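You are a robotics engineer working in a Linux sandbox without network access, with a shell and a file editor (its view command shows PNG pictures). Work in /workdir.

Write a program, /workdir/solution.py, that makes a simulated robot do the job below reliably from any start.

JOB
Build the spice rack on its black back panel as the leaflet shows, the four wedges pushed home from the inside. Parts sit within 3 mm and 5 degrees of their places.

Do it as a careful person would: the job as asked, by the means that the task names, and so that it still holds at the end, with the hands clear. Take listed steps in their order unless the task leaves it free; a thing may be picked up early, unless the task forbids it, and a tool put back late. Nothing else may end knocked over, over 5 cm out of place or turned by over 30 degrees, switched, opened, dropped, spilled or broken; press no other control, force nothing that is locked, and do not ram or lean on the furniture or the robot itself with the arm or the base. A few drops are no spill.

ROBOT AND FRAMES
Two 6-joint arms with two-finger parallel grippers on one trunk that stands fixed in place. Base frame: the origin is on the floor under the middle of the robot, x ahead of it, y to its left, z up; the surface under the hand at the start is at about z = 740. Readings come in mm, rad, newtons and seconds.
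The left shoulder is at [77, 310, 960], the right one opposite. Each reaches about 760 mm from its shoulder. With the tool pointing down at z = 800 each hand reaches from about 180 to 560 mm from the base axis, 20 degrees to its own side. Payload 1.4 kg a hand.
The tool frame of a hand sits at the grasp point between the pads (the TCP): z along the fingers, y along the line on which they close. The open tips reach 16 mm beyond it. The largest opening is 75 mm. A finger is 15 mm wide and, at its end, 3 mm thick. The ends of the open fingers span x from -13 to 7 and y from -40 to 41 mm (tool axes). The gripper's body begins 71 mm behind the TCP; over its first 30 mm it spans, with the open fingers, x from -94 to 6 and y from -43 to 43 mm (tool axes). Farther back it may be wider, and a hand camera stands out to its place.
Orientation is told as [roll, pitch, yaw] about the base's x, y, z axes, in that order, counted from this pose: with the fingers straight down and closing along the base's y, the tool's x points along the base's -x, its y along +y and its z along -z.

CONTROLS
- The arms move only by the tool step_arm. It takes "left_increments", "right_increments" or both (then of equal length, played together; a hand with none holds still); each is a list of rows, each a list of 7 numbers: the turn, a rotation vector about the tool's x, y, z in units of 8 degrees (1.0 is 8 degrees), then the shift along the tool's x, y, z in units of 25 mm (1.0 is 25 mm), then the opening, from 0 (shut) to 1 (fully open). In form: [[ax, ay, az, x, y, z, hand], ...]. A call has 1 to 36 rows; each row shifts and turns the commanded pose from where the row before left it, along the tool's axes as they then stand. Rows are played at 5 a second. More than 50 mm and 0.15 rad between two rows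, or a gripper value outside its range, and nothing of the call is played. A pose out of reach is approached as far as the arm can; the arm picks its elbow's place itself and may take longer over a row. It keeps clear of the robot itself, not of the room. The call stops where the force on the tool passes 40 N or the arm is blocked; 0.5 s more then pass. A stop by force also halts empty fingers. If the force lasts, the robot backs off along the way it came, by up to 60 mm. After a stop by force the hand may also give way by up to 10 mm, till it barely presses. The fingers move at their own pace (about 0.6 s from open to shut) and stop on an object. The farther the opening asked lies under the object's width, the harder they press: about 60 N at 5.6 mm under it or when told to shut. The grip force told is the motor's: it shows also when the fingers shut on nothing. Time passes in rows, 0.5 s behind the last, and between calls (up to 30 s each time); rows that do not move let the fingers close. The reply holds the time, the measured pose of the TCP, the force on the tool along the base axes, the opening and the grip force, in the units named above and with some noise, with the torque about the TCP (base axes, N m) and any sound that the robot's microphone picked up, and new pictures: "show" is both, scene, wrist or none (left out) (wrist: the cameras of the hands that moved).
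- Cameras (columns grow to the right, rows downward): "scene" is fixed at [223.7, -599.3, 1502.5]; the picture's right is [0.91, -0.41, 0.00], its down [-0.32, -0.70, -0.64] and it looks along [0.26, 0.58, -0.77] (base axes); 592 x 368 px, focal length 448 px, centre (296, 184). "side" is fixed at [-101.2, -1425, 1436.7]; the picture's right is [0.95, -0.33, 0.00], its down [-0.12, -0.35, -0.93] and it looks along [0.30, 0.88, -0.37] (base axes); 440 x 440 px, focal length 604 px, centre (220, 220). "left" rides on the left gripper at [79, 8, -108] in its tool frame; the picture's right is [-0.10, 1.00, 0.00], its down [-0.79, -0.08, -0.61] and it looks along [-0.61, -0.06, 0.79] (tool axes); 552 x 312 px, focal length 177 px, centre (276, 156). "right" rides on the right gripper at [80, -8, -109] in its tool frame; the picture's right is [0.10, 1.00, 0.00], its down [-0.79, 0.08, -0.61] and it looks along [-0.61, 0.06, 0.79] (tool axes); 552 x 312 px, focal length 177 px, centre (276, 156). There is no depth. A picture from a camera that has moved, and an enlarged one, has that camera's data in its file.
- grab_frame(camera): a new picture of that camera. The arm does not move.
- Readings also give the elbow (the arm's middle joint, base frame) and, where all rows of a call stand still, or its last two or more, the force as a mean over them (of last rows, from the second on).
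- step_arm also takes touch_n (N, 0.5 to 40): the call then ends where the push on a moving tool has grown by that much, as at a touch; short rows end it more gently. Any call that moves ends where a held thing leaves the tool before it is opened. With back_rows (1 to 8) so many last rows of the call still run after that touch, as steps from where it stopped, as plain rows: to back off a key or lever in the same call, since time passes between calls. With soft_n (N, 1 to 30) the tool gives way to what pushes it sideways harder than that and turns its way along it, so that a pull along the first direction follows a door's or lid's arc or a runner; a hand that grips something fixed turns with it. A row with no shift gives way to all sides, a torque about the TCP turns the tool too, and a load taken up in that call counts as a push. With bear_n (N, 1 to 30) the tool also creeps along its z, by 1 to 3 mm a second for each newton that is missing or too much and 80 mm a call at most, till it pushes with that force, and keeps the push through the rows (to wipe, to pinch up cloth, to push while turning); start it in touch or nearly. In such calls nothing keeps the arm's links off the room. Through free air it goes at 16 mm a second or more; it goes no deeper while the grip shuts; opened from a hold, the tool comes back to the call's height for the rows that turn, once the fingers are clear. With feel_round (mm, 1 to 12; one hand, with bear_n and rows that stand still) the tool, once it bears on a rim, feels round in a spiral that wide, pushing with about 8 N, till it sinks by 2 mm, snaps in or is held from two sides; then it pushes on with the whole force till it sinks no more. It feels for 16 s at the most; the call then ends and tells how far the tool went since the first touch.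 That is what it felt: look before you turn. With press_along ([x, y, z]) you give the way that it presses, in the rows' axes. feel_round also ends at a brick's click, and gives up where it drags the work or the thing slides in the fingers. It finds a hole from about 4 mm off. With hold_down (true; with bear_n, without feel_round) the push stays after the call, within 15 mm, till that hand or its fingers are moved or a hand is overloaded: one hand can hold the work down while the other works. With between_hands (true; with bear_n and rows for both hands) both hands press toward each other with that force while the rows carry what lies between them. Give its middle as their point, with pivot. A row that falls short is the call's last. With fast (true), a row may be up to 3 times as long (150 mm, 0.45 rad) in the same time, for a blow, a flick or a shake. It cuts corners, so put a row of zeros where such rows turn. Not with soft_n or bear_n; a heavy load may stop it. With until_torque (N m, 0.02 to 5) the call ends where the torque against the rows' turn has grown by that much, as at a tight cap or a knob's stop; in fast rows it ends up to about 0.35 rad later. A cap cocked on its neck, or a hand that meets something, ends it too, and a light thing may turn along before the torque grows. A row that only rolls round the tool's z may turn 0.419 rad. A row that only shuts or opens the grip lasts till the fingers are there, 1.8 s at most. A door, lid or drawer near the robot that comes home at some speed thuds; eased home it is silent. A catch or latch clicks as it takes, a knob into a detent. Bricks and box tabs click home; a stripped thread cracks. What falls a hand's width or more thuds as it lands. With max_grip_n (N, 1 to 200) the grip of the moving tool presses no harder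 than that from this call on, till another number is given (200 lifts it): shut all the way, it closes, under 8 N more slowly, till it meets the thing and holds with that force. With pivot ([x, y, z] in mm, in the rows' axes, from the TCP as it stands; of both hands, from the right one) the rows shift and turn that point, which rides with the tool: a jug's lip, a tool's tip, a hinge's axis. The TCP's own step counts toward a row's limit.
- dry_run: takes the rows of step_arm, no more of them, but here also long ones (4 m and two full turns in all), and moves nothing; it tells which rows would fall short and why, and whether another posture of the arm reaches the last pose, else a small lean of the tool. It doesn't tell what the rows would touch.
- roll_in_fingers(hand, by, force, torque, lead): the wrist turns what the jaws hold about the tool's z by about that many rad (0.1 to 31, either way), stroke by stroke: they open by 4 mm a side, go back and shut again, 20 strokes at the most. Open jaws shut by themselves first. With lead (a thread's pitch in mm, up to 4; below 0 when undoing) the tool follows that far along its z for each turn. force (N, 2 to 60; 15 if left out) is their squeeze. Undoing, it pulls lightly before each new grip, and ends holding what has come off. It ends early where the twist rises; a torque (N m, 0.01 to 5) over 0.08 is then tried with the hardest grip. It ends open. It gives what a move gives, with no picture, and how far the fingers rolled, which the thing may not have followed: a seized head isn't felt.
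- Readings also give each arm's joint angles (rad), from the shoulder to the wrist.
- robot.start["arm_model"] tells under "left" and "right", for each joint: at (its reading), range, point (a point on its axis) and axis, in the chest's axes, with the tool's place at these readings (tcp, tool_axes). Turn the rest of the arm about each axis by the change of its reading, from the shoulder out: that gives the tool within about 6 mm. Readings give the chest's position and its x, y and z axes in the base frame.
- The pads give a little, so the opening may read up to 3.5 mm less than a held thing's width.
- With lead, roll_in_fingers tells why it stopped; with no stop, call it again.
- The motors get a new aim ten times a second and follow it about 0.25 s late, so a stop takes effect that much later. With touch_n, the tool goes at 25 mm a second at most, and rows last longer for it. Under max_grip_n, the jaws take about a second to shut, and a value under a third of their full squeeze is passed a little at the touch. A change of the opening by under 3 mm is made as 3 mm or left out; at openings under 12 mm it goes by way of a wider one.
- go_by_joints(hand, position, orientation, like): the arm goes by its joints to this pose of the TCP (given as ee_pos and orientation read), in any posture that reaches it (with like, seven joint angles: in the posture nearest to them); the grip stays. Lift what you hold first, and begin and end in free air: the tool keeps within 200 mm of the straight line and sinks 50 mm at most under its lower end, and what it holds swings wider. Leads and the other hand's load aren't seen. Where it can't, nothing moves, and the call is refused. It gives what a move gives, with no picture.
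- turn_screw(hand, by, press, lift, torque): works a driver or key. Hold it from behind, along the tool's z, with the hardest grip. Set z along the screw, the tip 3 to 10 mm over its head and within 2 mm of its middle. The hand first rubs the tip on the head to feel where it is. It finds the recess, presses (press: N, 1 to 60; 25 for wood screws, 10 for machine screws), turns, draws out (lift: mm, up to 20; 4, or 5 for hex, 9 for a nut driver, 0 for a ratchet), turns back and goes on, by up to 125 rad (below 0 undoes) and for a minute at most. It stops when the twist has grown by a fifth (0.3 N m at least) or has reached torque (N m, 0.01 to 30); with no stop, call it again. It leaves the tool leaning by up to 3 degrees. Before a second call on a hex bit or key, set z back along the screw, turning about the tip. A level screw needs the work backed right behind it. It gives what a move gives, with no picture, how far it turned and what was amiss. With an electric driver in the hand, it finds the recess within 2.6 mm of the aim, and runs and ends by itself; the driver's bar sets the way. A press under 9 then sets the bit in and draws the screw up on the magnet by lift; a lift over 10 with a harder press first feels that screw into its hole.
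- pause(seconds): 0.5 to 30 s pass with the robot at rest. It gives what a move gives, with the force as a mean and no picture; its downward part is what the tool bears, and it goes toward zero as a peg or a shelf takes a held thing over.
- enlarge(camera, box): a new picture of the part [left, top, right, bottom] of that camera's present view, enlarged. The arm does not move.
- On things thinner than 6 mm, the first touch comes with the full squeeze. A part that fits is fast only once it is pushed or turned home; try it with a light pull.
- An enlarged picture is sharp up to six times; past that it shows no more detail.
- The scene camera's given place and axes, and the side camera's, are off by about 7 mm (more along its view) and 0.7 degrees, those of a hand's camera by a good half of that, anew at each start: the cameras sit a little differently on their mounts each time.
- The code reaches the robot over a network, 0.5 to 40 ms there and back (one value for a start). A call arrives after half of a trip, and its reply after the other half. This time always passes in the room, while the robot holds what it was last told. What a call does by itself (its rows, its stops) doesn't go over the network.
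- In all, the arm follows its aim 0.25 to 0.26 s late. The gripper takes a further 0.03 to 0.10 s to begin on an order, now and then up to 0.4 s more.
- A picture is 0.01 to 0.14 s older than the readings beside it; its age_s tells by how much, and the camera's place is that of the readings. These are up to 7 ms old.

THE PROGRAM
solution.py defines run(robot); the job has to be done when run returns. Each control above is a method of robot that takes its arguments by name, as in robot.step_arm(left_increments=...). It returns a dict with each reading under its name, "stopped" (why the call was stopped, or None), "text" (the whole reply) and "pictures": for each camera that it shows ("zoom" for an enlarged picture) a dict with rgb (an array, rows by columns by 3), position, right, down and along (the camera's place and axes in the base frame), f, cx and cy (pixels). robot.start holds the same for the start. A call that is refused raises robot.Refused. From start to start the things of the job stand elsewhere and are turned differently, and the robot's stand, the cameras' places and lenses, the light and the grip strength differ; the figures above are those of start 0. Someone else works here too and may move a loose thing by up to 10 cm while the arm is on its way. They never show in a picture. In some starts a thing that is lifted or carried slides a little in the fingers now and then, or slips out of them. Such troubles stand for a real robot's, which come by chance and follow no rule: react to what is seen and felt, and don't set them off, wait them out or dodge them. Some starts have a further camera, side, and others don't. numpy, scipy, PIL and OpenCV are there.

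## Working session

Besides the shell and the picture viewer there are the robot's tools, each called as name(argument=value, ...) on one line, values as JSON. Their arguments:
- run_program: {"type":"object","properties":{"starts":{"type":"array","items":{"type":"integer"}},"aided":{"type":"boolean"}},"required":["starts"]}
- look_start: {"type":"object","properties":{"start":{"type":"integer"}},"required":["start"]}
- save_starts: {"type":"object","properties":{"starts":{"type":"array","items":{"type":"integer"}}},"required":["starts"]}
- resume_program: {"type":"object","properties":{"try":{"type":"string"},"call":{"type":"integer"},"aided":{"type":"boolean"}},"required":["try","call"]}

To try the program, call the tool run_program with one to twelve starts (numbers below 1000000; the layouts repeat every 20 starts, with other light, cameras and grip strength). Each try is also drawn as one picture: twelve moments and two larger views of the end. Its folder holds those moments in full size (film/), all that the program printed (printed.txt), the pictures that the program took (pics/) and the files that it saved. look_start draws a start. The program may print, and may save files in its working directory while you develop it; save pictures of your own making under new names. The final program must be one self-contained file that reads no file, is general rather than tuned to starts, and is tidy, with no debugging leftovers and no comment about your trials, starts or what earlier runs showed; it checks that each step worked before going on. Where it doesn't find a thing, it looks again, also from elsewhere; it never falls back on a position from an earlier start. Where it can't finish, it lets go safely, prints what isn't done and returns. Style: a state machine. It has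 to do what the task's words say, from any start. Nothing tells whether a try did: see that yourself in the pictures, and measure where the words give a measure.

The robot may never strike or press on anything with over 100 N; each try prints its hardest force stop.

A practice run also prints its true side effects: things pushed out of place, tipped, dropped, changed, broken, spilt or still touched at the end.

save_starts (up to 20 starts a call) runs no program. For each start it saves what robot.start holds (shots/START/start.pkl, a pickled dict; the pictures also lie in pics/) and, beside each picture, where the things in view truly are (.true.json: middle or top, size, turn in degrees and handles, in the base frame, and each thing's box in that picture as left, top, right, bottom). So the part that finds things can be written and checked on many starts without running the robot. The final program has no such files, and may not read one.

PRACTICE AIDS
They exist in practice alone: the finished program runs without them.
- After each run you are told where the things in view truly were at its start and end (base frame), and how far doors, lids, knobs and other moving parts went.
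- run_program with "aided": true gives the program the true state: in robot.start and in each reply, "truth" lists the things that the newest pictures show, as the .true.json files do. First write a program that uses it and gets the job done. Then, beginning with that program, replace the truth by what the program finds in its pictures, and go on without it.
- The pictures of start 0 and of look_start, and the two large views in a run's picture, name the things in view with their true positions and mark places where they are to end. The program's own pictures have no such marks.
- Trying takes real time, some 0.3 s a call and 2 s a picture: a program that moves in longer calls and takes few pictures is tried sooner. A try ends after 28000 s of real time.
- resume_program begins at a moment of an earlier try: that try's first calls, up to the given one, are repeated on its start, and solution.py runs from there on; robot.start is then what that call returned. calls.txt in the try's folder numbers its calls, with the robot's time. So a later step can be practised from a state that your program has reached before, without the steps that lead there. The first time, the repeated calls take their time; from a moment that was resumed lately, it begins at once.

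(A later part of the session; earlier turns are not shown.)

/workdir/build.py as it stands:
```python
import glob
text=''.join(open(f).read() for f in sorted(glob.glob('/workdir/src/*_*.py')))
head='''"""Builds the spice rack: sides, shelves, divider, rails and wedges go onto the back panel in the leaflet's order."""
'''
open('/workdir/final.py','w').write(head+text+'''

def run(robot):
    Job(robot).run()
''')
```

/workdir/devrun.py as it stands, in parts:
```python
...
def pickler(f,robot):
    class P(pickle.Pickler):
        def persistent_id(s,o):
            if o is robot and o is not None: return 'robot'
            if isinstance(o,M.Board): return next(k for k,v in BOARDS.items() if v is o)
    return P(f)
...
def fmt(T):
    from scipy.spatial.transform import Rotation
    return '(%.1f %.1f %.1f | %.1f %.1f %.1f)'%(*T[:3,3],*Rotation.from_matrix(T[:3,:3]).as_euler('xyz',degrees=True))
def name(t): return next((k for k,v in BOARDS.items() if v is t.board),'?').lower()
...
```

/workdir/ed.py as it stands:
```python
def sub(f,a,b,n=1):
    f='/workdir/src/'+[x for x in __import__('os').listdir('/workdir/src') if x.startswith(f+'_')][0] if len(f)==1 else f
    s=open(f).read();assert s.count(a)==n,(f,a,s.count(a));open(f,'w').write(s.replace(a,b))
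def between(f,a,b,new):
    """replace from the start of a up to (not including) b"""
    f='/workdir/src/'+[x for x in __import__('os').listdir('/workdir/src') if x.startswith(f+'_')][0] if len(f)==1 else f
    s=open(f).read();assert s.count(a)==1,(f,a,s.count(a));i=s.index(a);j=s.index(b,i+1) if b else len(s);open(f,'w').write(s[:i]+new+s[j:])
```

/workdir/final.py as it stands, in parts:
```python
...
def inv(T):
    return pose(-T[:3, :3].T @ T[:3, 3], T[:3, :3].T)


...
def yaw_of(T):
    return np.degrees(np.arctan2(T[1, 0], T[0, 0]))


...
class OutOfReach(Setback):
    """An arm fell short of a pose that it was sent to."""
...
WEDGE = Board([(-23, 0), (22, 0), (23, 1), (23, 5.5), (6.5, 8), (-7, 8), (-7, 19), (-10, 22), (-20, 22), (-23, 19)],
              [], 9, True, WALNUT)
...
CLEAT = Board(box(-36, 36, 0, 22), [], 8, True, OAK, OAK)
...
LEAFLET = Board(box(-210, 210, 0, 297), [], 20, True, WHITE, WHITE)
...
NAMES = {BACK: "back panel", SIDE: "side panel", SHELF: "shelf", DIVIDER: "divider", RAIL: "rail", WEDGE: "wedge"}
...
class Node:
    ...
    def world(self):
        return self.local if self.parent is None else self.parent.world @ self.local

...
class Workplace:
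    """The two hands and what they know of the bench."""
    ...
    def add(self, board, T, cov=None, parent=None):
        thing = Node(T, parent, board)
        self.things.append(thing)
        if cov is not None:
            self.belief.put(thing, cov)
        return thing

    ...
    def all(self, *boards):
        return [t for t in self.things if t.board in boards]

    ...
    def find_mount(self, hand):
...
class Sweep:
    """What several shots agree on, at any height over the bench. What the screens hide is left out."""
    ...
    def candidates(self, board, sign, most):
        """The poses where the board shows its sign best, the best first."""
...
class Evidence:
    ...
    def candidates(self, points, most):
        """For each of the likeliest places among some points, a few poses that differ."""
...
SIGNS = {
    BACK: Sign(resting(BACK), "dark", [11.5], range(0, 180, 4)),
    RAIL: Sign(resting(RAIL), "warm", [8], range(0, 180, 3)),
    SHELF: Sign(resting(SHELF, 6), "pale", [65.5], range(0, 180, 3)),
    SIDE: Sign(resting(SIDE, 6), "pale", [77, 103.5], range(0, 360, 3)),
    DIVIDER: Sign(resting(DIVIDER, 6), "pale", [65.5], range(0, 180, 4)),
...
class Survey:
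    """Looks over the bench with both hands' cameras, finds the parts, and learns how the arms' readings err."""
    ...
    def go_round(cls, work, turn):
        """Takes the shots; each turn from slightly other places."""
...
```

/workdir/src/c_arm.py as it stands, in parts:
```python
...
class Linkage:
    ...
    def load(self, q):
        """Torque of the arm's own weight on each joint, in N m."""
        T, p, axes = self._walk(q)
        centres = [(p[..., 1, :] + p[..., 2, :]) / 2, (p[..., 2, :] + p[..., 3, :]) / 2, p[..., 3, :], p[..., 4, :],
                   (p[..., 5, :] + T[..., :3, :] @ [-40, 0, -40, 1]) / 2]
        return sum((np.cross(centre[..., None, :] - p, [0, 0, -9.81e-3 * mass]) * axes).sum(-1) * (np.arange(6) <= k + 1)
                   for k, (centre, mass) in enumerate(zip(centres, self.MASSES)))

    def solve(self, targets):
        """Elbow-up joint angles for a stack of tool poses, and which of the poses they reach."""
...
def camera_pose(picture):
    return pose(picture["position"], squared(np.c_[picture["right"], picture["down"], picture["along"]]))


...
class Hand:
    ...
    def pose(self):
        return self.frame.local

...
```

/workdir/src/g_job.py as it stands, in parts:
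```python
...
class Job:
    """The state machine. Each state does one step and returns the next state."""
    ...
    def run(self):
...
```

View /workdir/v/z.png

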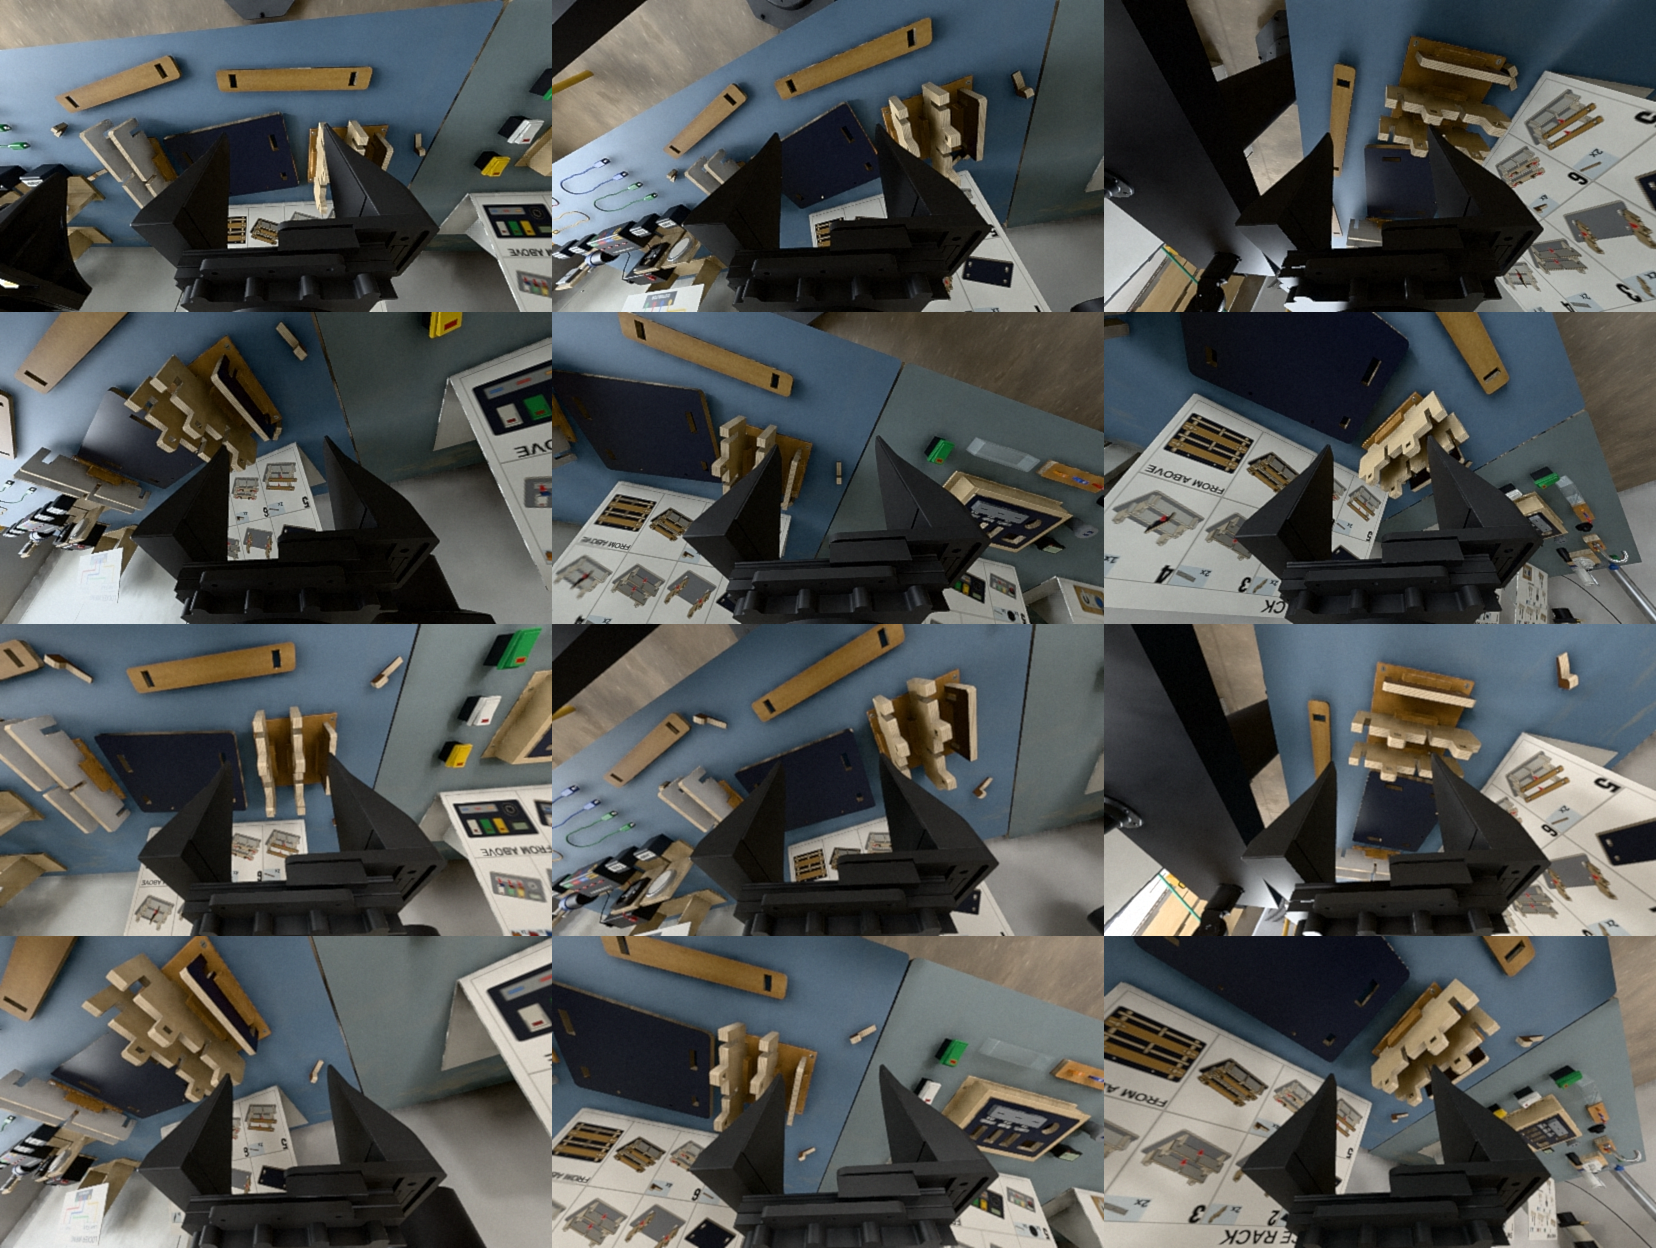

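```bash
cd /workdir; export OMP_NUM_THREADS=1 OPENBLAS_NUM_THREADS=1; cat > t55.py <<'E'
from devrun import *
import glob
from PIL import Image
s=int(sys.argv[1]);D=f'runs/047_start{s}/pics/'
def pic(f):
    p=json.load(open(f[:-4]+'.json'));p['rgb']=np.array(Image.open(f).convert('RGB'));return p
files=[f for f in sorted(glob.glob(D+'*.png')) if '000_' not in f]
class R:
    class Refused(Exception): pass
    start=pickle.load(open(f'shots/{s%20}/start.pkl','rb'))
    def grab_frame(r,camera): return {'pictures':{camera:pic(files.pop(0))}}
    def enlarge(r,camera,box): return {'pictures':{'zoom':pic(files.pop(0))}}
J=Job(R());W=J.work
def travel(W,h,T):
    if h.name not in files[0]: raise OutOfReach('x')
    h.q=h.linkage.solve((camera_pose(pic(files[0]))@inv(h.told_mount))[None])[0][0]
Workplace.travel=travel;Workplace.park=lambda W,h:None
for h in W.hands: travel(W,h,0);print(W.find_mount(h),end=' ')
ts=Survey.trials_of_standing
def tr(S,board,most,astray=False):
    out=list(ts(S,board,most,astray))
    if board is not WEDGE: print(' try',NAMES[board],' '.join('(%.0f %.0f %.0f|%.0f s%.0f a%.2f)'%(*t.pose[:3,3],yaw_of(t.pose),t.score,t.agreement) for t in out),flush=True)
    return out
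Survey.trials_of_standing=tr
def show(): print(' '.join('%s%s'%(name(p),fmt(p.world)) for p in W.things if p.board not in (CLEAT,WEDGE)),flush=True)
sf=Survey.search_fallen
def sfl(S,b):
    if b is WEDGE: show();pickler(open(f'v/S{s}.pkl','wb'),W.robot).dump(S);sys.exit()
    sf(S,b)
Survey.search_fallen=sfl
S=Survey.go_round(W,0);pickler(open(f'v/R{s}.pkl','wb'),W.robot).dump(S);S.run()
E
(timeout 60 python3 t55.py 212 > v/a.txt 2>&1 & timeout 60 python3 t55.py 214 > v/b.txt 2>&1; wait); cat v/a.txt v/b.txt
```

```text
True True  try shelf (502 -266 776|-1 s735 a0.56) (502 -210 776|-1 s749 a0.58) (680 555 776|23 s66 a0.08) (671 -594 776|90 s99 a0.12) (671 -116 776|166 s215 a0.24) (600 141 776|91 s192 a0.11) (675 198 776|67 s238 a0.23) (642 176 776|63 s178 a0.10) (713 -34 776|179 s216 a0.14)
 try side panel (504 207 795|1 s496 a0.38) (608 -17 795|164 s372 a0.13) (746 271 795|-5 s163 a0.08) (680 219 795|67 s248 a0.17) (509 177 795|-27 s280 a0.17) (601 516 795|-156 s109 a0.07) (589 170 795|-89 s268 a0.10) (623 181 795|-117 s258 a0.10) (616 -28 795|0 s363 a0.11)
 try rail (321 -207 744|101 s617 a0.72) (333 105 745|86 s508 a0.45) (684 -13 745|92 s276 a0.34) (515 269 744|-0 s152 a0.18) (446 208 745|90 s142 a0.17) (491 157 744|0 s179 a0.18) (674 198 745|93 s161 a0.23)
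 try divider (618 531 776|29 s37 a0.16) (698 241 776|64 s143 a0.29) (652 -30 776|175 s127 a0.20) (463 152 776|2 s151 a0.18)
 try side panel (502 208 795|-0 s530 a0.39) (614 -14 795|-18 s339 a0.13) (599 516 795|-156 s112 a0.08) (740 273 795|175 s152 a0.08) (681 225 795|67 s260 a0.14) (505 175 795|-33 s243 a0.15) (623 183 795|-117 s261 a0.12) (588 178 795|-89 s261 a0.11) (603 -30 795|-6 s322 a0.16)
 try rail (332 105 744|86 s570 a0.52) (682 -12 745|92 s271 a0.34) (513 270 744|0 s165 a0.19) (444 208 745|90 s146 a0.15) (489 157 744|0 s176 a0.20) (673 199 745|93 s158 a0.23)
 try divider (618 531 776|29 s37 a0.16) (698 241 776|64 s143 a0.29) (652 -30 776|175 s127 a0.20) (463 152 776|2 s151 a0.18)
back(507.5 -26.9 745.8 | -0.1 0.0 -80.9) shelf(501.6 -209.6 776.0 | -0.1 -0.2 -0.2) shelf(501.3 -264.6 775.6 | -0.3 -0.2 -0.3) plate(501.9 -209.9 743.0 | 0.0 0.0 -0.3) plate(501.5 -265.1 743.0 | 0.0 0.0 -0.5) rail(322.9 -214.2 744.0 | 0.0 -0.1 101.2) leaflet(380.1 20.7 868.8 | -27.0 0.0 -94.0)
True True  try shelf (451 -271 776|-0 s826 a0.65) (451 -216 777|-0 s895 a0.72) (389 264 776|-0 s214 a0.23) (608 -600 776|90 s106 a0.33) (645 564 776|26 s71 a0.09) (658 133 776|66 s302 a0.23) (585 68 776|88 s219 a0.02) (466 145 776|4 s179 a0.16) (505 -439 776|158 s150 a0.22)
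 try side panel (451 209 794|0 s1097 a0.63) (451 154 795|-0 s1219 a0.69) (474 138 795|164 s367 a0.18) (557 177 795|146 s324 a0.15) (675 176 795|60 s330 a0.14) (471 186 795|-147 s392 a0.17) (363 196 795|15 s305 a0.12) (563 218 795|-170 s347 a0.22) (561 127 795|154 s342 a0.17)
 try rail (292 87 744|92 s790 a0.84) (261 -292 745|96 s322 a0.73) (470 267 744|-0 s179 a0.22) (662 101 745|89 s281 a0.15) (658 -113 745|89 s248 a0.17)
 try divider (451 263 776|-0 s394 a0.71) (690 182 776|66 s171 a0.26) (558 -460 776|158 s83 a0.28) (588 531 776|29 s37 a0.17)
 try rail (261 -291 745|96 s329 a0.74) (663 101 745|89 s281 a0.15) (659 -111 745|89 s255 a0.15)
back(480.5 -37.5 745.7 | -0.1 -0.0 -94.3) shelf(451.1 -215.4 776.4 | 0.0 -0.2 -0.0) shelf(451.0 -270.5 776.4 | -0.5 -0.3 -0.0) plate(451.0 -216.0 743.0 | 0.0 0.0 -0.1) plate(449.4 -271.0 743.0 | 0.0 0.0 -0.1) side(451.2 153.9 794.5 | -0.3 -0.2 -0.0) side(451.1 208.9 794.4 | 0.0 -0.1 0.1) plate(450.9 153.9 743.0 | 0.0 0.0 -0.1) plate(450.9 208.9 743.0 | 0.0 0.0 0.0) rail(292.5 86.7 744.5 | -0.1 -0.1 91.6) divider(451.3 263.8 776.0 | -0.1 -0.0 -0.0) plate(451.3 263.8 743.0 | 0.0 0.0 -0.0) leaflet(309.9 -222.0 868.8 | -27.0 -0.0 -84.0)
```

```bash
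cd /workdir; cat src/f_survey.py; cat t55.py; grep -n "LEAFLET" src/*.py | grep -v f_survey
```

```text
# ---------------------------------------------------------------- finding things

def ramp(x, low, high):
    return np.clip((x - low) / (high - low), 0, 1)


def tones(rgb):
    """Log brightness, redness and greenness."""
    red, green, blue = np.moveaxis(np.log(rgb + 15), -1, 0)
    return np.concatenate([colour(rgb), (green - (red + blue) / 2)[..., None]], -1)


def relative_tones(shots, views):
    """For each view, the tones of its pixels less those of the bench, as that camera sees it."""
    middle = np.mgrid[240:640:8, -400:400:8, BENCH_Z:BENCH_Z + 1].reshape(3, -1).T
    for shot, view in zip(shots, views):
        rgb = np.vstack([v.colours_at(middle) for s, v in zip(shots, views) if s.hand is shot.hand])
        blue = rgb[:, 2] - rgb[:, 0]
        yield tones(view.smooth) - np.median(tones(rgb[blue > np.median(blue)]), axis=0)


def cues(light, red, green):
    """From 0 to 1, how much a colour is of each kind; its tones are given relative to the bench's."""
    warm, dark = ramp(red, 0.15, 0.4), ramp(light, -0.4, -0.7) * ramp(red, 0.5, 0.3)
    coloured = ramp(np.abs(green), 0.1, 0.2)
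    return {"warm": warm, "dark": dark, "pale": warm * ramp(light, 0, 0.4) * ramp(red, 1.1, 0.85),
            "bench": ramp(np.abs(red), 0.3, 0.15) * ramp(light, -0.9, -0.6) * (1 - coloured),
            "thing": np.max([ramp(red, 0.35, 0.5), ramp(light, -0.7, -1.0), ramp(light, 0.5, 0.8), coloured], axis=0)}


class Sweep:
    """What several shots agree on, at any height over the bench. What the screens hide is left out."""

    PITCH = BenchMap.PITCH / 2
    CELLS = np.indices(2 * np.array(BenchMap.SHAPE)).transpose(1, 2, 0) * PITCH + BenchMap.CORNER

    def __init__(self, shots, screens=()):
        self.views = [shot.fixed_view() for shot in shots]
        self.cues = [cues(*np.moveaxis(relative, 2, 0)) for relative in relative_tones(shots, self.views)]
        for view in self.views:
            view.hide([apply(t.world, t.board.corners()) for t in screens], 1.5)

    def points(self, height):
        return np.dstack([self.CELLS, np.full(self.CELLS.shape[:2], BENCH_Z + height)])

    def level(self, cue, height):
        """For each cell at this height, from 0 to 1, how surely every view that sees it shows the cue there."""
        sums, origin = np.array([0.3, 0.4]), [*BenchMap.CORNER, BENCH_Z + height, 1]
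        for view, shown in zip(self.views, self.cues):
            camera = view.camera.world
            lens = np.array([[view.f, 0, view.centre[0]], [0, view.f, view.centre[1]], [0, 0, 1]])
            warp = lens @ inv(camera)[:3] @ np.c_[[0, self.PITCH, 0, 0], [self.PITCH, 0, 0, 0], origin]
            votes = (np.dstack([1 - shown[cue], np.ones_like(shown[cue])]) * (1 - view.hidden[..., None])).astype(np.float32)
            votes = cv2.warpPerspective(votes, warp, self.CELLS.shape[1::-1], flags=cv2.INTER_LINEAR | cv2.WARP_INVERSE_MAP)
            squares = ((self.CELLS[:, :1, 0] - camera[0, 3]) ** 2 + (self.CELLS[:1, :, 1] - camera[1, 3]) ** 2
                       + (origin[2] - camera[2, 3]) ** 2) / 450 ** 2
            sums = sums + votes / (1 + squares * squares * squares)[..., None]
        return np.exp(-2.5 * sums[..., 0] / sums[..., 1]).astype(np.float32)

    def section(self, board, T, height):
        """A template of the board's cross-section at a height, set against a ring round it."""
        half = int(max(board.size) / 2 / self.PITCH) + 14
        offsets = (np.indices((2 * half + 1,) * 2).reshape(2, -1).T - half) * self.PITCH
        local = apply(inv(T @ board.plane), np.c_[offsets, np.full(len(offsets), BENCH_Z + height)])
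        inside = (np.abs(local) <= board.half).all(1)
        inside[inside] = board.contains(local[inside, :2])
        away = cv2.distanceTransform((~inside).reshape(2 * half + 1, -1).astype(np.uint8), cv2.DIST_L2, 3) * self.PITCH
        inside, ring = away == 0, (away > 2.5) & (away < 8 + min(board.size[:2]) / 15)
        return (inside / inside.sum() - ring / ring.sum()).astype(np.float32)

    def bare(self):
        """The largest patch of bench that nothing stands on."""
        bare = cv2.morphologyEx((self.level("bench", 0) > 0.45).astype(np.uint8), cv2.MORPH_OPEN, np.ones((5, 5), np.uint8))
        patches = cv2.connectedComponents(bare, connectivity=4)[1]
        return patches == 1 + np.bincount(patches.ravel(), minlength=2)[1:].argmax()

    def behind_front_edge(self):
        return self.CELLS[..., 0] > self.CELLS[(self.bare().sum(1) > 60).argmax(), 0, 0] + 12

    def candidates(self, board, sign, most):
        """The poses where the board shows its sign best, the best first."""
        levels = np.array([self.level(sign.cue, height) for height in sign.heights]) * self.behind_front_edge()
        best, best_yaw = np.full(levels[0].shape, -1.0), np.zeros(levels[0].shape)
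        for yaw in sign.yaws:
            score = np.mean([cv2.filter2D(level, -1, self.section(board, rot("z", yaw) @ sign.rest, height))
                             for level, height in zip(levels, sign.heights)], axis=0)
            best, best_yaw = np.maximum(best, score), np.where(score > best, yaw, best_yaw)
        for _ in range(most):
            cell = np.unravel_index(best.argmax(), best.shape)
            if best[cell] < 0.12:
                break
            yield shift(*self.CELLS[cell]) @ rot("z", best_yaw[cell]) @ sign.rest
            offsets = (self.CELLS - self.CELLS[cell]) @ rot("z", best_yaw[cell])[:2, :2]
            best[(np.abs(offsets) < board.size[:2] * [0.8, 0.5] + 10).all(2)] = -1


class Evidence:
    """How much each pixel of some shots speaks for a board's face or rim, and against the things known to be there.
    It finds a board that has fallen, in whatever attitude."""

    BINS, LOW, STEP = 48, np.array([-2.6, -0.8, -0.4]), np.array([0.08, 0.07, 0.02])
    RARE = 2e-5
    WALNUT_TONES = np.array([-0.8, 1.35, 0.1])
    WALNUT_COVARIANCE = np.array([[0.16, 0.028, 0.012], [0.028, 0.1225, 0.031], [0.012, 0.031, 0.01]])

    def __init__(self, shots, things, board):
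        self.board, self.patches, self.views = board, board.patches(), [shot.fixed_view() for shot in shots]
        self.depths, materials = map(np.array, zip(*[self._expect(view, things) for view in self.views]))
        bins = np.array([((relative - self.LOW) / self.STEP).clip(0, self.BINS - 1).astype(int) @ self.BINS ** np.arange(2, -1, -1)
                         for relative in relative_tones(shots, self.views)])
        near = (self.depths > 0) & (self.depths < 350)
        shares, self.maps = self._colour_shares(bins[near], materials[near]), []
        for shown, expected in zip(bins, materials):
            usual = np.max([cv2.dilate(np.uint8(expected == m), None) * share[shown] for m, share in enumerate(shares)], axis=0)
            self.maps.append(np.log((shares[[board.face, board.rim]][:, shown] + self.RARE) / (usual + self.RARE)).clip(-2, 3))

    @staticmethod
    def _expect(view, things):
        """The depth and the material that each pixel should show; no depth where it is not to be looked at."""
        pixels = np.indices(view.hidden.shape)[::-1, ::2, ::2]
        depth, material = (a.reshape(pixels.shape[1:]).repeat(2, 0).repeat(2, 1)[:view.size[1], :view.size[0]]
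                           for a in cast(things, view.camera.world[:3, 3], view.rays(pixels.reshape(2, -1).T + 0.5)))
        return np.pad(np.where(view.hidden, 0, depth)[1:-1, 1:-1], 1), material

    def _colour_shares(self, bins, materials):
        """For each material, the share of its pixels in each bin of colours."""
        shape = (self.BINS,) * 3
        counts = [gaussian_filter(np.bincount(bins[materials == m], minlength=self.BINS ** 3).reshape(shape) * 1.0, 1).ravel()
                  for m in range(len(LOOK))]
        away = (np.indices(shape).reshape(3, -1).T + 0.5) * self.STEP + self.LOW - self.WALNUT_TONES
        counts[WALNUT] = np.exp(-0.5 * (away @ np.linalg.inv(self.WALNUT_COVARIANCE) * away).sum(1))
        return np.array([count / max(count.sum(), 1) for count in counts])

    def _pixels(self, k, points):
        """Where the points are in a view, and whether nothing is in front of them."""
        view = self.views[k]
        p = apply(inv(view.camera.world), points)
        pixels = (view.centre + 0.5 + view.f * p[..., :2] / np.maximum(p[..., 2:], 1)).clip(0, view.size - 1).astype(int)
        at = pixels[..., 1], pixels[..., 0]
        return at, (p[..., 2] < self.depths[k][at] + 3) & (p[..., 2] > 30)

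    def _inside(self, points):
        """How much the views agree that each point is inside the board."""
        total, weights = 0, 0.5
        for k, view in enumerate(self.views):
            at, free = self._pixels(k, points)
            weight = free / (1 + (np.linalg.norm(points - view.camera.world[:3, 3], axis=1) / 400) ** 6)
            total, weights = total + weight * self.maps[k].max(0)[at], weights + weight
        return total / weights

    def _score(self, R, p, every, chosen):
        """The evidence that the chosen views give for each of some poses, from every so many patches."""
        points, normals, on_rim = (column[::every] for column in self.patches)
        placed, total = points @ R.swapaxes(1, 2) + p[:, None], 0
        for k in chosen:
            sight = self.views[k].camera.world[:3, 3] - p
            facing = ((sight[:, None] @ R)[:, 0] @ normals.T).clip(0) * 250 / (sight ** 2).sum(1, keepdims=True)
            at, free = self._pixels(k, placed)
            total = total + (self.maps[k][(on_rim, *at)] * free * facing).mean(1)
        return total

    def _climb(self, seeds, rng, count=2000):
        """Draws poses that hold one of the seeds, and improves the best by random steps. Returns a few, the best first."""
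        size = self.board.size
        chosen = sorted((k for k in range(len(self.views)) if self._pixels(k, seeds)[1].any()),
                        key=lambda k: np.linalg.norm(self.views[k].camera.world[:3, 3] - seeds[0]))[:8]
        R = Rotation.from_euler("xyz", rng.normal(0, [25 / size[1], (35 / size[0]) ** 0.7, 9], (count, 3))).as_matrix()
        p = rng.choice(seeds, count) - 0.7 * (R @ rng.choice(self.patches[0], count)[..., None])[..., 0]
        score, scale = self._score(R, p, 5, chosen), np.r_[np.sqrt(size / 40), 2 / np.maximum(np.roll(size, 1), np.roll(size, 2))]
        for step, kept, every in zip(np.geomspace(7, 0.7, 12), np.geomspace(120, 8, 12).astype(int), np.repeat([5, 3, 1], 4)):
            best, shape = np.argsort(-score)[:kept], (kept, 400 // kept + 4, 6)
            moves = rng.normal(0, step * scale, shape) * (rng.random(shape) < 0.6)
            moves[:, 0] = 0
            p = p[best, None] + moves[..., :3] @ R[best].swapaxes(1, 2)
            R = R[best, None] @ Rotation.from_rotvec(moves[..., 3:].reshape(-1, 3)).as_matrix().reshape(kept, -1, 3, 3)
            score = self._score(R.reshape(-1, 3, 3), p.reshape(-1, 3), every, chosen).reshape(kept, -1)
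            R, p, score = (column[np.arange(kept), score.argmax(1)] for column in (R, p, score))
        return [pose(p[k], R[k]) for k in np.argsort(-score)]

    def candidates(self, points, most):
        """For each of the likeliest places among some points, a few poses that differ."""
        rng, length = np.random.default_rng(0), self.board.size[0]
        for _ in range(most):
            worth = self._inside(points)
            points, worth = points[worth > 0.3], worth[worth > 0.3]
            if len(points) < 3:
                break
            likely = points[np.argsort(-worth)[:1500]]
            masses = [(worth[near] ** 2).sum() for near in cKDTree(points).query_ball_point(likely, length / 12 + 6)]
            distances = np.linalg.norm(points - likely[np.argmax(masses)], axis=1)
            near = distances < length / 3
            poses = self._climb(points[near & (worth >= np.median(worth[near]))], rng)
            poses[1:1] = [poses[0] @ turn for turn in TURNED_OVER.get(self.board, ())]
            yield [T for k, T in enumerate(poses) if all(gap(T, S)[1] > 25 for S in poses[:k])][:4]
            for view, depths in zip(self.views, self.depths):
                view.hide([apply(poses[0], self.board.corners())], 1.5)
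                depths[view.hidden > 0] = 0
            points = points[distances > 12]


def resting(board, foot=0.0):
    return shift(z=BENCH_Z + foot + board.size[2] / 2)


Sign = collections.namedtuple("Sign", "rest cue heights yaws")

# How each thing rests, the cue that shows it, the heights over the bench where it does, and the headings to try.
SIGNS = {
    BACK: Sign(resting(BACK), "dark", [11.5], range(0, 180, 4)),
    RAIL: Sign(resting(RAIL), "warm", [8], range(0, 180, 3)),
    SHELF: Sign(resting(SHELF, 6), "pale", [65.5], range(0, 180, 3)),
    SIDE: Sign(resting(SIDE, 6), "pale", [77, 103.5], range(0, 360, 3)),
    DIVIDER: Sign(resting(DIVIDER, 6), "pale", [65.5], range(0, 180, 4)),
    LEAFLET: Sign(shift(z=BENCH_Z + 1) @ rot("x", -27) @ shift(0, 10, 148.5), "warm", [6, 30], range(-130, -49)),
    WEDGE: Sign(resting(WEDGE), "warm", [5], range(0, 180, 10)),
}
KIT = {BACK: 1, SIDE: 2, SHELF: 2, DIVIDER: 1, RAIL: 2, WEDGE: 4}
HOLDERS = 5

# The dust extractor that hangs over the bench, above the cameras' sight: boxes, from the middle of the fixed holders.
EXTRACTOR = np.array([[(186, 340, 290), (240, 418, 304)], [(230, 296, 282), (385, 461, 312)], [(253, 330, 207), (363, 428, 800)]])


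def overlap(board, T, thing, scale=1.0):
    """Whether a board at this pose, shrunk to the scale, would touch the thing or pass through it."""
    local = apply(inv(thing.world @ thing.board.plane) @ T, scale * board.skin)
    local = local[(np.abs(local) < thing.board.half + [0, 0, 1]).all(1)]
    return thing.board.contains(local[:, :2]).sum() > len(board.skin) / 10


Trial = collections.namedtuple("Trial", "score agreement pose")


class Survey:
    """Looks over the bench with both hands' cameras, finds the parts, and learns how the arms' readings err."""

    # Where the tool goes, for the left hand: x, y, z, heading and tilt.
    STATIONS = ((340, 70, 960, -20, -5), (400, 230, 950, -75, 0), (470, 330, 930, -25, 15),
                (330, 300, 950, 20, -5), (440, 70, 940, 45, 10), (270, 110, 950, 60, -15))

    FAIR = {SIDE: 0.4, SHELF: 0.4, DIVIDER: 0.48, RAIL: 0.55, WEDGE: 0.55}

    def __init__(self, work, shots):
        self.work, self.belief, self.shots = work, work.belief, shots
        for part in work.all(*KIT):
            self.belief.forget(part)
        self.before, self.views = Belief().become(self.belief), [shot.fixed_view() for shot in shots]

    @classmethod
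    def go_round(cls, work, turn):
        """Takes the shots; each turn from slightly other places."""
        shots, aside = [], shift(0, 35 * np.sin(2.4 * turn)) @ rot("z", 15 * np.sin(1.7 * turn))
        for hand in work.hands:
            work.make_way_for(hand)
            hand.opening = hand.FULL_OPENING
            for x, y, z, heading, tilt in cls.STATIONS:
                poses = [shift(x, y * hand.side, z) @ aside @ rot("z", heading * hand.side) @ rot("y", -tilt - more) @ DOWN
                         for more in range(0, 20, 3)]
                with contextlib.suppress(OutOfReach):
                    work.travel(hand, poses[(hand.postures(poses)[1] > 0.1).argmax()])
                    shots.append(hand.shoot())
        return cls(work, shots)

    def calibrate(self, mm, degrees):
        """Fits the arms' errors and the parts' places to all shots, beginning with the doubts from before them."""
        self.belief.become(self.before)
        parts = self.work.all(*KIT)
        for part in parts:
            if part.parent is None:
                self.belief.put(part, play_at_rest(part.world, mm, degrees))
        for shot in self.shots:
            self.work.study([shot], parts)
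        for hand in self.work.hands:
            hand.update_pose()
        self.views = [shot.fixed_view() for shot in self.shots]

    def trial(self, board, T, cov, *but):
        """Fits the board from a pose to the shots that show it best.
        The agreement is not a number where too little of the board is in view."""
        thing, belief, others = Node(T, None, board), Belief(), self.work.standing(*but)
        belief.put(thing, cov)
        views = sorted(self.views, key=lambda v: -len(edge_points(v, thing, others + [thing], 4)[0]))[:6]
        fit = Fit(belief, [thing], others, views)
        fit.step(views, 5, 12, 40).loosen(6).step(views, 4, 5)
        return Trial(fit.score, fit.found[thing] if fit.count[thing] >= 15 else np.nan, thing.local)

    def confirm(self, board, poses, cov, *but):
        """The best fit from any of the poses."""
        return max((self.trial(board, T, cov, *but) for T in poses), key=lambda trial: trial.score)

    def is_there(self, part):
        """Whether the part, or one that is mounted on it, shows where it is thought to be."""
        return any(self.trial(t.board, t.world, spread(1.5, 1), t).agreement > 0.4 for t in self.work.things if part in t.chain())

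    def forget_strays(self):
        """Drops the loose parts that no longer show where they were."""
        for part in self.work.all(*KIT):
            if part.parent is None and part is not self.work.back:
                trial = self.trial(part.board, part.world, play_at_rest(part.world, 3, 3), part)
                if trial.agreement < self.FAIR[part.board] - 0.1:
                    self.work.remove(part)

    def find_back(self):
        work = self.work
        for T in Sweep(self.shots).candidates(BACK, SIGNS[BACK], 1):
            work.back = back = work.back or work.add(BACK, T)
            back.local = min(T, T @ rot("z", 180), key=lambda S: gap(S, back.local)[1])
            self.calibrate(12, 4)
            if not any(t.parent is back for t in work.things):
                back.local = self.confirm(BACK, [back.local, back.local @ rot("z", 180)], on_bench(2, 1), back).pose

    def lacks(self, board):
        return len(self.work.all(board)) < KIT[board]

    def trials_of_standing(self, board, most, astray=False):
        """The best fit at each of the places that show the sign of a standing board.
        One that is astray from its holder may stand higher or lower, or on its head."""
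        screens = [t for t in self.work.things if t.board is not BACK] if board is WEDGE else []
        turns = [rot("z", turn) for turn in ((0, 180) if board in (SIDE, WEDGE) else (0,))]
        turns, lifts = (turns + TURNED_OVER.get(board, []), (0, -6, 6)) if astray else (turns, (0,))
        for T in Sweep(self.shots, screens).candidates(board, SIGNS[board], most):
            if not any(overlap(board, T, thing) for thing in self.work.things):
                yield self.confirm(board, [shift(z=z) @ T @ turn for turn in turns for z in lifts],
                                   on_bench(4, 1 + 300 / board.size[0]))

    def search(self, board):
        """Adds the parts of this kind that are not known yet. The upright boards stand in holders at first;
        later they may also stand on the bench or on the back panel."""
        work, upright = self.work, board in (SIDE, SHELF, DIVIDER)
        in_holder = upright and len(work.all(PLATE)) < HOLDERS
        trials = self.trials_of_standing(board, KIT[board] + 7, upright and not in_holder)
        trials, found = [t for t in trials if t.agreement > self.FAIR[board] and t.score > 1.3 * board.size[0]], []
        for trial in sorted(trials, key=lambda t: -t.score * t.agreement):
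            if self.lacks(board) and not any(overlap(board, trial.pose, thing) for thing in work.things):
                found.append(work.add(board, trial.pose, on_bench(3, 3)))
        if found:
            self.calibrate(5, 2)
        for part in found if in_holder else ():
            if all(np.linalg.norm((part.world - plate.world)[:2, 3]) > 25 for plate in work.all(PLATE)):
                work.add_holder(part)

    def trial_of_fallen(self, board, T):
        """Fits the board freely, and also lying flat, which is far likelier."""
        slack = 1 + 150 / board.size[0]
        free = self.trial(board, T, spread(2, [4, slack, slack]))
        T = self.work.at_rest(board, free.pose)
        flat = self.trial(board, T, play_at_rest(T, 2.5, slack))
        return max(flat, free._replace(score=0.93 * free.score - 5), key=lambda trial: trial.score)

    def landing_places(self, board):
        """Points that a fallen board may hold: over the bench where it was found bare, and over the kit and its holders."""
        work, bench = self.work, self.work.bench
        bare = cv2.morphologyEx(np.uint8(bench.bare), cv2.MORPH_CLOSE, np.ones((15, 15), np.uint8)) > 0
        low, high = bare & ~bench.under_any(work.all(LEAFLET), -20), bench.under_any(work.all(PLATE, *KIT), 15)
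        layers = [(bench.cells[low if height < board.size[0] / 2 + 2 else high], BENCH_Z + height) for height in range(3, 105, 5)]
        return np.vstack([np.c_[cells, np.full(len(cells), z)] for cells, z in layers])

    def is_plausible(self, board, trial, places):
        return (trial.agreement > self.FAIR[board] + 0.03 and trial.score > 50
                and board.foot(trial.pose) > BENCH_Z - 3 - board.size[0] / 40
                and np.linalg.norm(places - trial.pose[:3, 3], axis=1).min() < 12
                and not any(overlap(board, trial.pose, thing, 0.5) for thing in self.work.things))

    def search_fallen(self, board):
        """Once the bench has been mapped, adds the parts of this kind that are not known, however they lie."""
        work = self.work
        while work.bench.bare.any() and self.lacks(board):
            places = self.landing_places(board)
            trials = [self.trial_of_fallen(board, T) for poses in Evidence(self.shots, work.things, board).candidates(places, 6) for T in poses]
            trials = [trial for trial in [*trials, *self.trials_of_standing(board, 4)] if self.is_plausible(board, trial, places)]
            if not trials:
                break
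            T = max(trials, key=lambda trial: trial.score).pose
            T = T @ rot("x", 180) if board is RAIL and T[2, 2] < 0 else T
            work.add(board, T, play_at_rest(T, 3, 3))

    def map_bench(self):
        """Notes where the bench is bare, and piles up points where other people's things stand or might stand."""
        bench, things = self.work.bench, self.work.things
        sweep, own = Sweep(self.shots, things), bench.under_any(things, 16)
        bench.bare |= sweep.bare()[::2, ::2] | bench.under_any(things, 8)
        solid, clutter = ~own & sweep.behind_front_edge()[::2, ::2], []
        self.work.doubtful = sweep.points(16)[::2, ::2][solid & ~bench.bare]
        for height in range(5, 200, 12):
            solid &= (sweep.level("thing", height) > 0.45)[::2, ::2]
            rim = solid & (cv2.erode(solid.astype(np.uint8), np.ones((3, 3), np.uint8)) == 0)
            clutter.append(sweep.points(height)[::2, ::2][rim])
        self.work.clutter = np.vstack(clutter)
        holders = [plate.world[:3, 3] for plate in self.work.all(PLATE)]
        for hand in self.work.hands if len(holders) == HOLDERS else ():
            hand.overhead = EXTRACTOR + np.mean(holders, axis=0)

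    def run(self):
        """Looks for the parts that are not known. Returns the kinds that are still missing."""
        work = self.work
        if work.back is None or not self.is_there(work.back):
            self.find_back()
        else:
            self.calibrate(3, 1.5)
        if work.back is None or not self.is_there(work.back):
            return [BACK]
        self.forget_strays()
        self.search_fallen(RAIL)
        for board in filter(self.lacks, 2 * (SHELF, SIDE, RAIL, DIVIDER)):
            self.search(board)
        if not work.all(LEAFLET):
            for T in Sweep(self.shots, work.things).candidates(LEAFLET, SIGNS[LEAFLET], 1):
                work.add(LEAFLET, T)
        for board in (SHELF, DIVIDER, WEDGE):
            self.search_fallen(board)
        if self.lacks(WEDGE):
            self.search(WEDGE)
        self.map_bench()
        return list(filter(self.lacks, KIT))
from devrun import *
import glob
from PIL import Image
s=int(sys.argv[1]);D=f'runs/047_start{s}/pics/'
def pic(f):
    p=json.load(open(f[:-4]+'.json'));p['rgb']=np.array(Image.open(f).convert('RGB'));return p
files=[f for f in sorted(glob.glob(D+'*.png')) if '000_' not in f]
class R:
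    class Refused(Exception): pass
    start=pickle.load(open(f'shots/{s%20}/start.pkl','rb'))
    def grab_frame(r,camera): return {'pictures':{camera:pic(files.pop(0))}}
    def enlarge(r,camera,box): return {'pictures':{'zoom':pic(files.pop(0))}}
J=Job(R());W=J.work
def travel(W,h,T):
    if h.name not in files[0]: raise OutOfReach('x')
    h.q=h.linkage.solve((camera_pose(pic(files[0]))@inv(h.told_mount))[None])[0][0]
Workplace.travel=travel;Workplace.park=lambda W,h:None
for h in W.hands: travel(W,h,0);print(W.find_mount(h),end=' ')
ts=Survey.trials_of_standing
def tr(S,board,most,astray=False):
    out=list(ts(S,board,most,astray))
    if board is not WEDGE: print(' try',NAMES[board],' '.join('(%.0f %.0f %.0f|%.0f s%.0f a%.2f)'%(*t.pose[:3,3],yaw_of(t.pose),t.score,t.agreement) for t in out),flush=True)
    return out
Survey.trials_of_standing=tr
def show(): print(' '.join('%s%s'%(name(p),fmt(p.world)) for p in W.things if p.board not in (CLEAT,WEDGE)),flush=True)
sf=Survey.search_fallen
def sfl(S,b):
    if b is WEDGE: show();pickler(open(f'v/S{s}.pkl','wb'),W.robot).dump(S);sys.exit()
    sf(S,b)
Survey.search_fallen=sfl
S=Survey.go_round(W,0);pickler(open(f'v/R{s}.pkl','wb'),W.robot).dump(S);S.run()
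src/a_geom.py:248:LEAFLET = Board(box(-210, 210, 0, 297), [], 20, True, WHITE, WHITE)
src/a_geom.py:249:FIXTURES = (CLEAT, PLATE, LEAFLET)
```

```bash
cd /workdir; export OMP_NUM_THREADS=1 OPENBLAS_NUM_THREADS=1
python3 - <<'E'
from ed import *
sub('f','''        if not work.all(LEAFLET):
            for T in Sweep(self.shots, work.things).candidates(LEAFLET, SIGNS[LEAFLET], 1):
                work.add(LEAFLET, T)
''','''        if not work.all(LEAFLET):
            self.find_leaflet()
''')
sub('f','''    def lacks(self, board):
''','''    def find_leaflet(self):
        """The leaflet stands well behind the kit. What looks like it nearer by is something else."""
        work = self.work
        middle = np.mean([thing.world[0, 3] for thing in work.things])
        for T in Sweep(self.shots, work.things).candidates(LEAFLET, SIGNS[LEAFLET], 4):
            if T[0, 3] > middle + 160:
                work.add(LEAFLET, T)
                break

    def lacks(self, board):
''')
sub('f','''        trials, found = [t for t in trials if t.agreement > self.FAIR[board] and t.score > 1.3 * board.size[0]], []
''','''        trials = [t for t in trials if t.agreement > self.FAIR[board] and t.score * max(t.agreement / 0.62, 1) > 1.3 * board.size[0]]
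        found = []
''')
E
python3 build.py; cp final.py solution.py; python3 -m py_compile solution.py && echo compiled
python3 - <<'E' &
import json,glob,numpy as np
for s in range(20):
    f=glob.glob(f'shots/{s}/**/*scene*.true.json',recursive=True)
    if not f: continue
    t=json.load(open(f[0]))
    if s==0: print(str(t)[:400])
    try:
        t=t if isinstance(t,list) else t.get('things',t)
        it=t.items() if isinstance(t,dict) else [(x['name'],x) for x in t]
        P={n:(x.get('middle') or x.get('top')) for n,x in it}
        kit=[p[0] for n,p in P.items() if any(k in n for k in ('side','shelf','divider','rail','back','holder')) and p]
        print(s,round(np.mean(kit)),[(n,round(p[0])) for n,p in P.items() if 'leaflet' in n])
    except Exception as e: print(s,'err',e);break
E
(timeout 55 python3 t55.py 212 > v/o212.txt 2>&1 &  timeout 55 python3 t55.py 214 > v/o214.txt 2>&1; wait); tail -n 3 v/o212.txt v/o214.txt | cut -c1-1200
```

```text
compiled
{'time_s': 0.0, 'things': [{'name': 'spice rack back', 'centre': [499.0, -40.0, 746.0], 'size': [260.0, 200.0, 12.0], 'yaw': -95.0, 'tilt': 0, 'foot_top_z': [740.0, 752.0], 'box': [256, 140, 375, 255]}, {'name': 'birch side panel', 'centre': [500.0, 210.0, 795.0], 'size': [190.0, 12.0, 98.0], 'yaw': 0.0, 'tilt': 0, 'foot_top_z': [746.0, 844.0], 'box': [265, 81, 301, 109]}, {'name': 'white shelf st
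0 err cannot convert float NaN to integer
==> v/o212.txt <==
 try rail (332 105 744|86 s570 a0.52) (682 -12 745|92 s271 a0.34) (513 270 744|0 s165 a0.19) (444 208 745|90 s146 a0.15) (489 157 744|0 s176 a0.20) (673 199 745|93 s158 a0.23)
 try divider (618 531 776|29 s37 a0.16) (698 241 776|64 s143 a0.29) (652 -30 776|175 s127 a0.20) (463 152 776|2 s151 a0.18)
back(507.5 -26.9 745.8 | -0.1 0.0 -80.9) shelf(501.6 -209.6 776.0 | -0.1 -0.2 -0.2) shelf(501.3 -264.6 775.6 | -0.3 -0.2 -0.3) plate(501.9 -209.9 743.0 | 0.0 0.0 -0.3) plate(501.5 -265.1 743.0 | 0.0 0.0 -0.5) rail(322.9 -214.2 744.0 | 0.0 -0.1 101.2) leaflet(730.3 74.7 868.8 | -27.0 0.0 -88.0)

==> v/o214.txt <==
 try rail (292 87 744|92 s790 a0.84) (261 -292 745|96 s322 a0.73) (470 267 744|-0 s179 a0.22) (662 101 745|89 s281 a0.15) (658 -113 745|89 s248 a0.17)
 try divider (451 263 776|-0 s392 a0.71) (690 182 776|66 s171 a0.26) (562 -462 776|158 s78 a0.27) (588 531 776|30 s36 a0.14)
back(480.5 -37.6 745.7 | -0.1 -0.0 -94.4) shelf(451.1 -215.5 776.4 | 0.0 -0.2 -0.0) shelf(450.9 -270.6 776.4 | -0.5 -0.3 -0.0) plate(451.0 -216.0 743.0 | 0.0 0.0 -0.1) plate(449.4 -271.0 743.0 | 0.0 0.0 -0.1) side(451.1 153.8 794.5 | -0.3 -0.2 -0.0) side(451.0 208.8 794.4 | 0.0 -0.1 0.1) plate(450.9 153.9 743.0 | 0.0 0.0 -0.1) plate(450.9 208.9 743.0 | 0.0 0.0 0.0) rail(292.5 86.7 744.5 | -0.1 -0.1 91.6) rail(261.7 -290.8 744.6 | 0.0 -0.0 96.4) divider(451.2 263.6 776.0 | -0.1 -0.0 -0.0) plate(451.2 263.6 743.0 | 0.0 0.0 -0.0) leaflet(712.3 14.7 868.8 | -27.0 0.0 -91.0)
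numpy/_core/fromnumeric.py:3860: RuntimeWarning: Mean of empty slice.
  return _methods._mean(a, axis=axis, dtype=dtype,
numpy/_core/_methods.py:144: RuntimeWarning: invalid value encountered in scalar divide
  ret = ret.dtype.type(ret / rcount)
```

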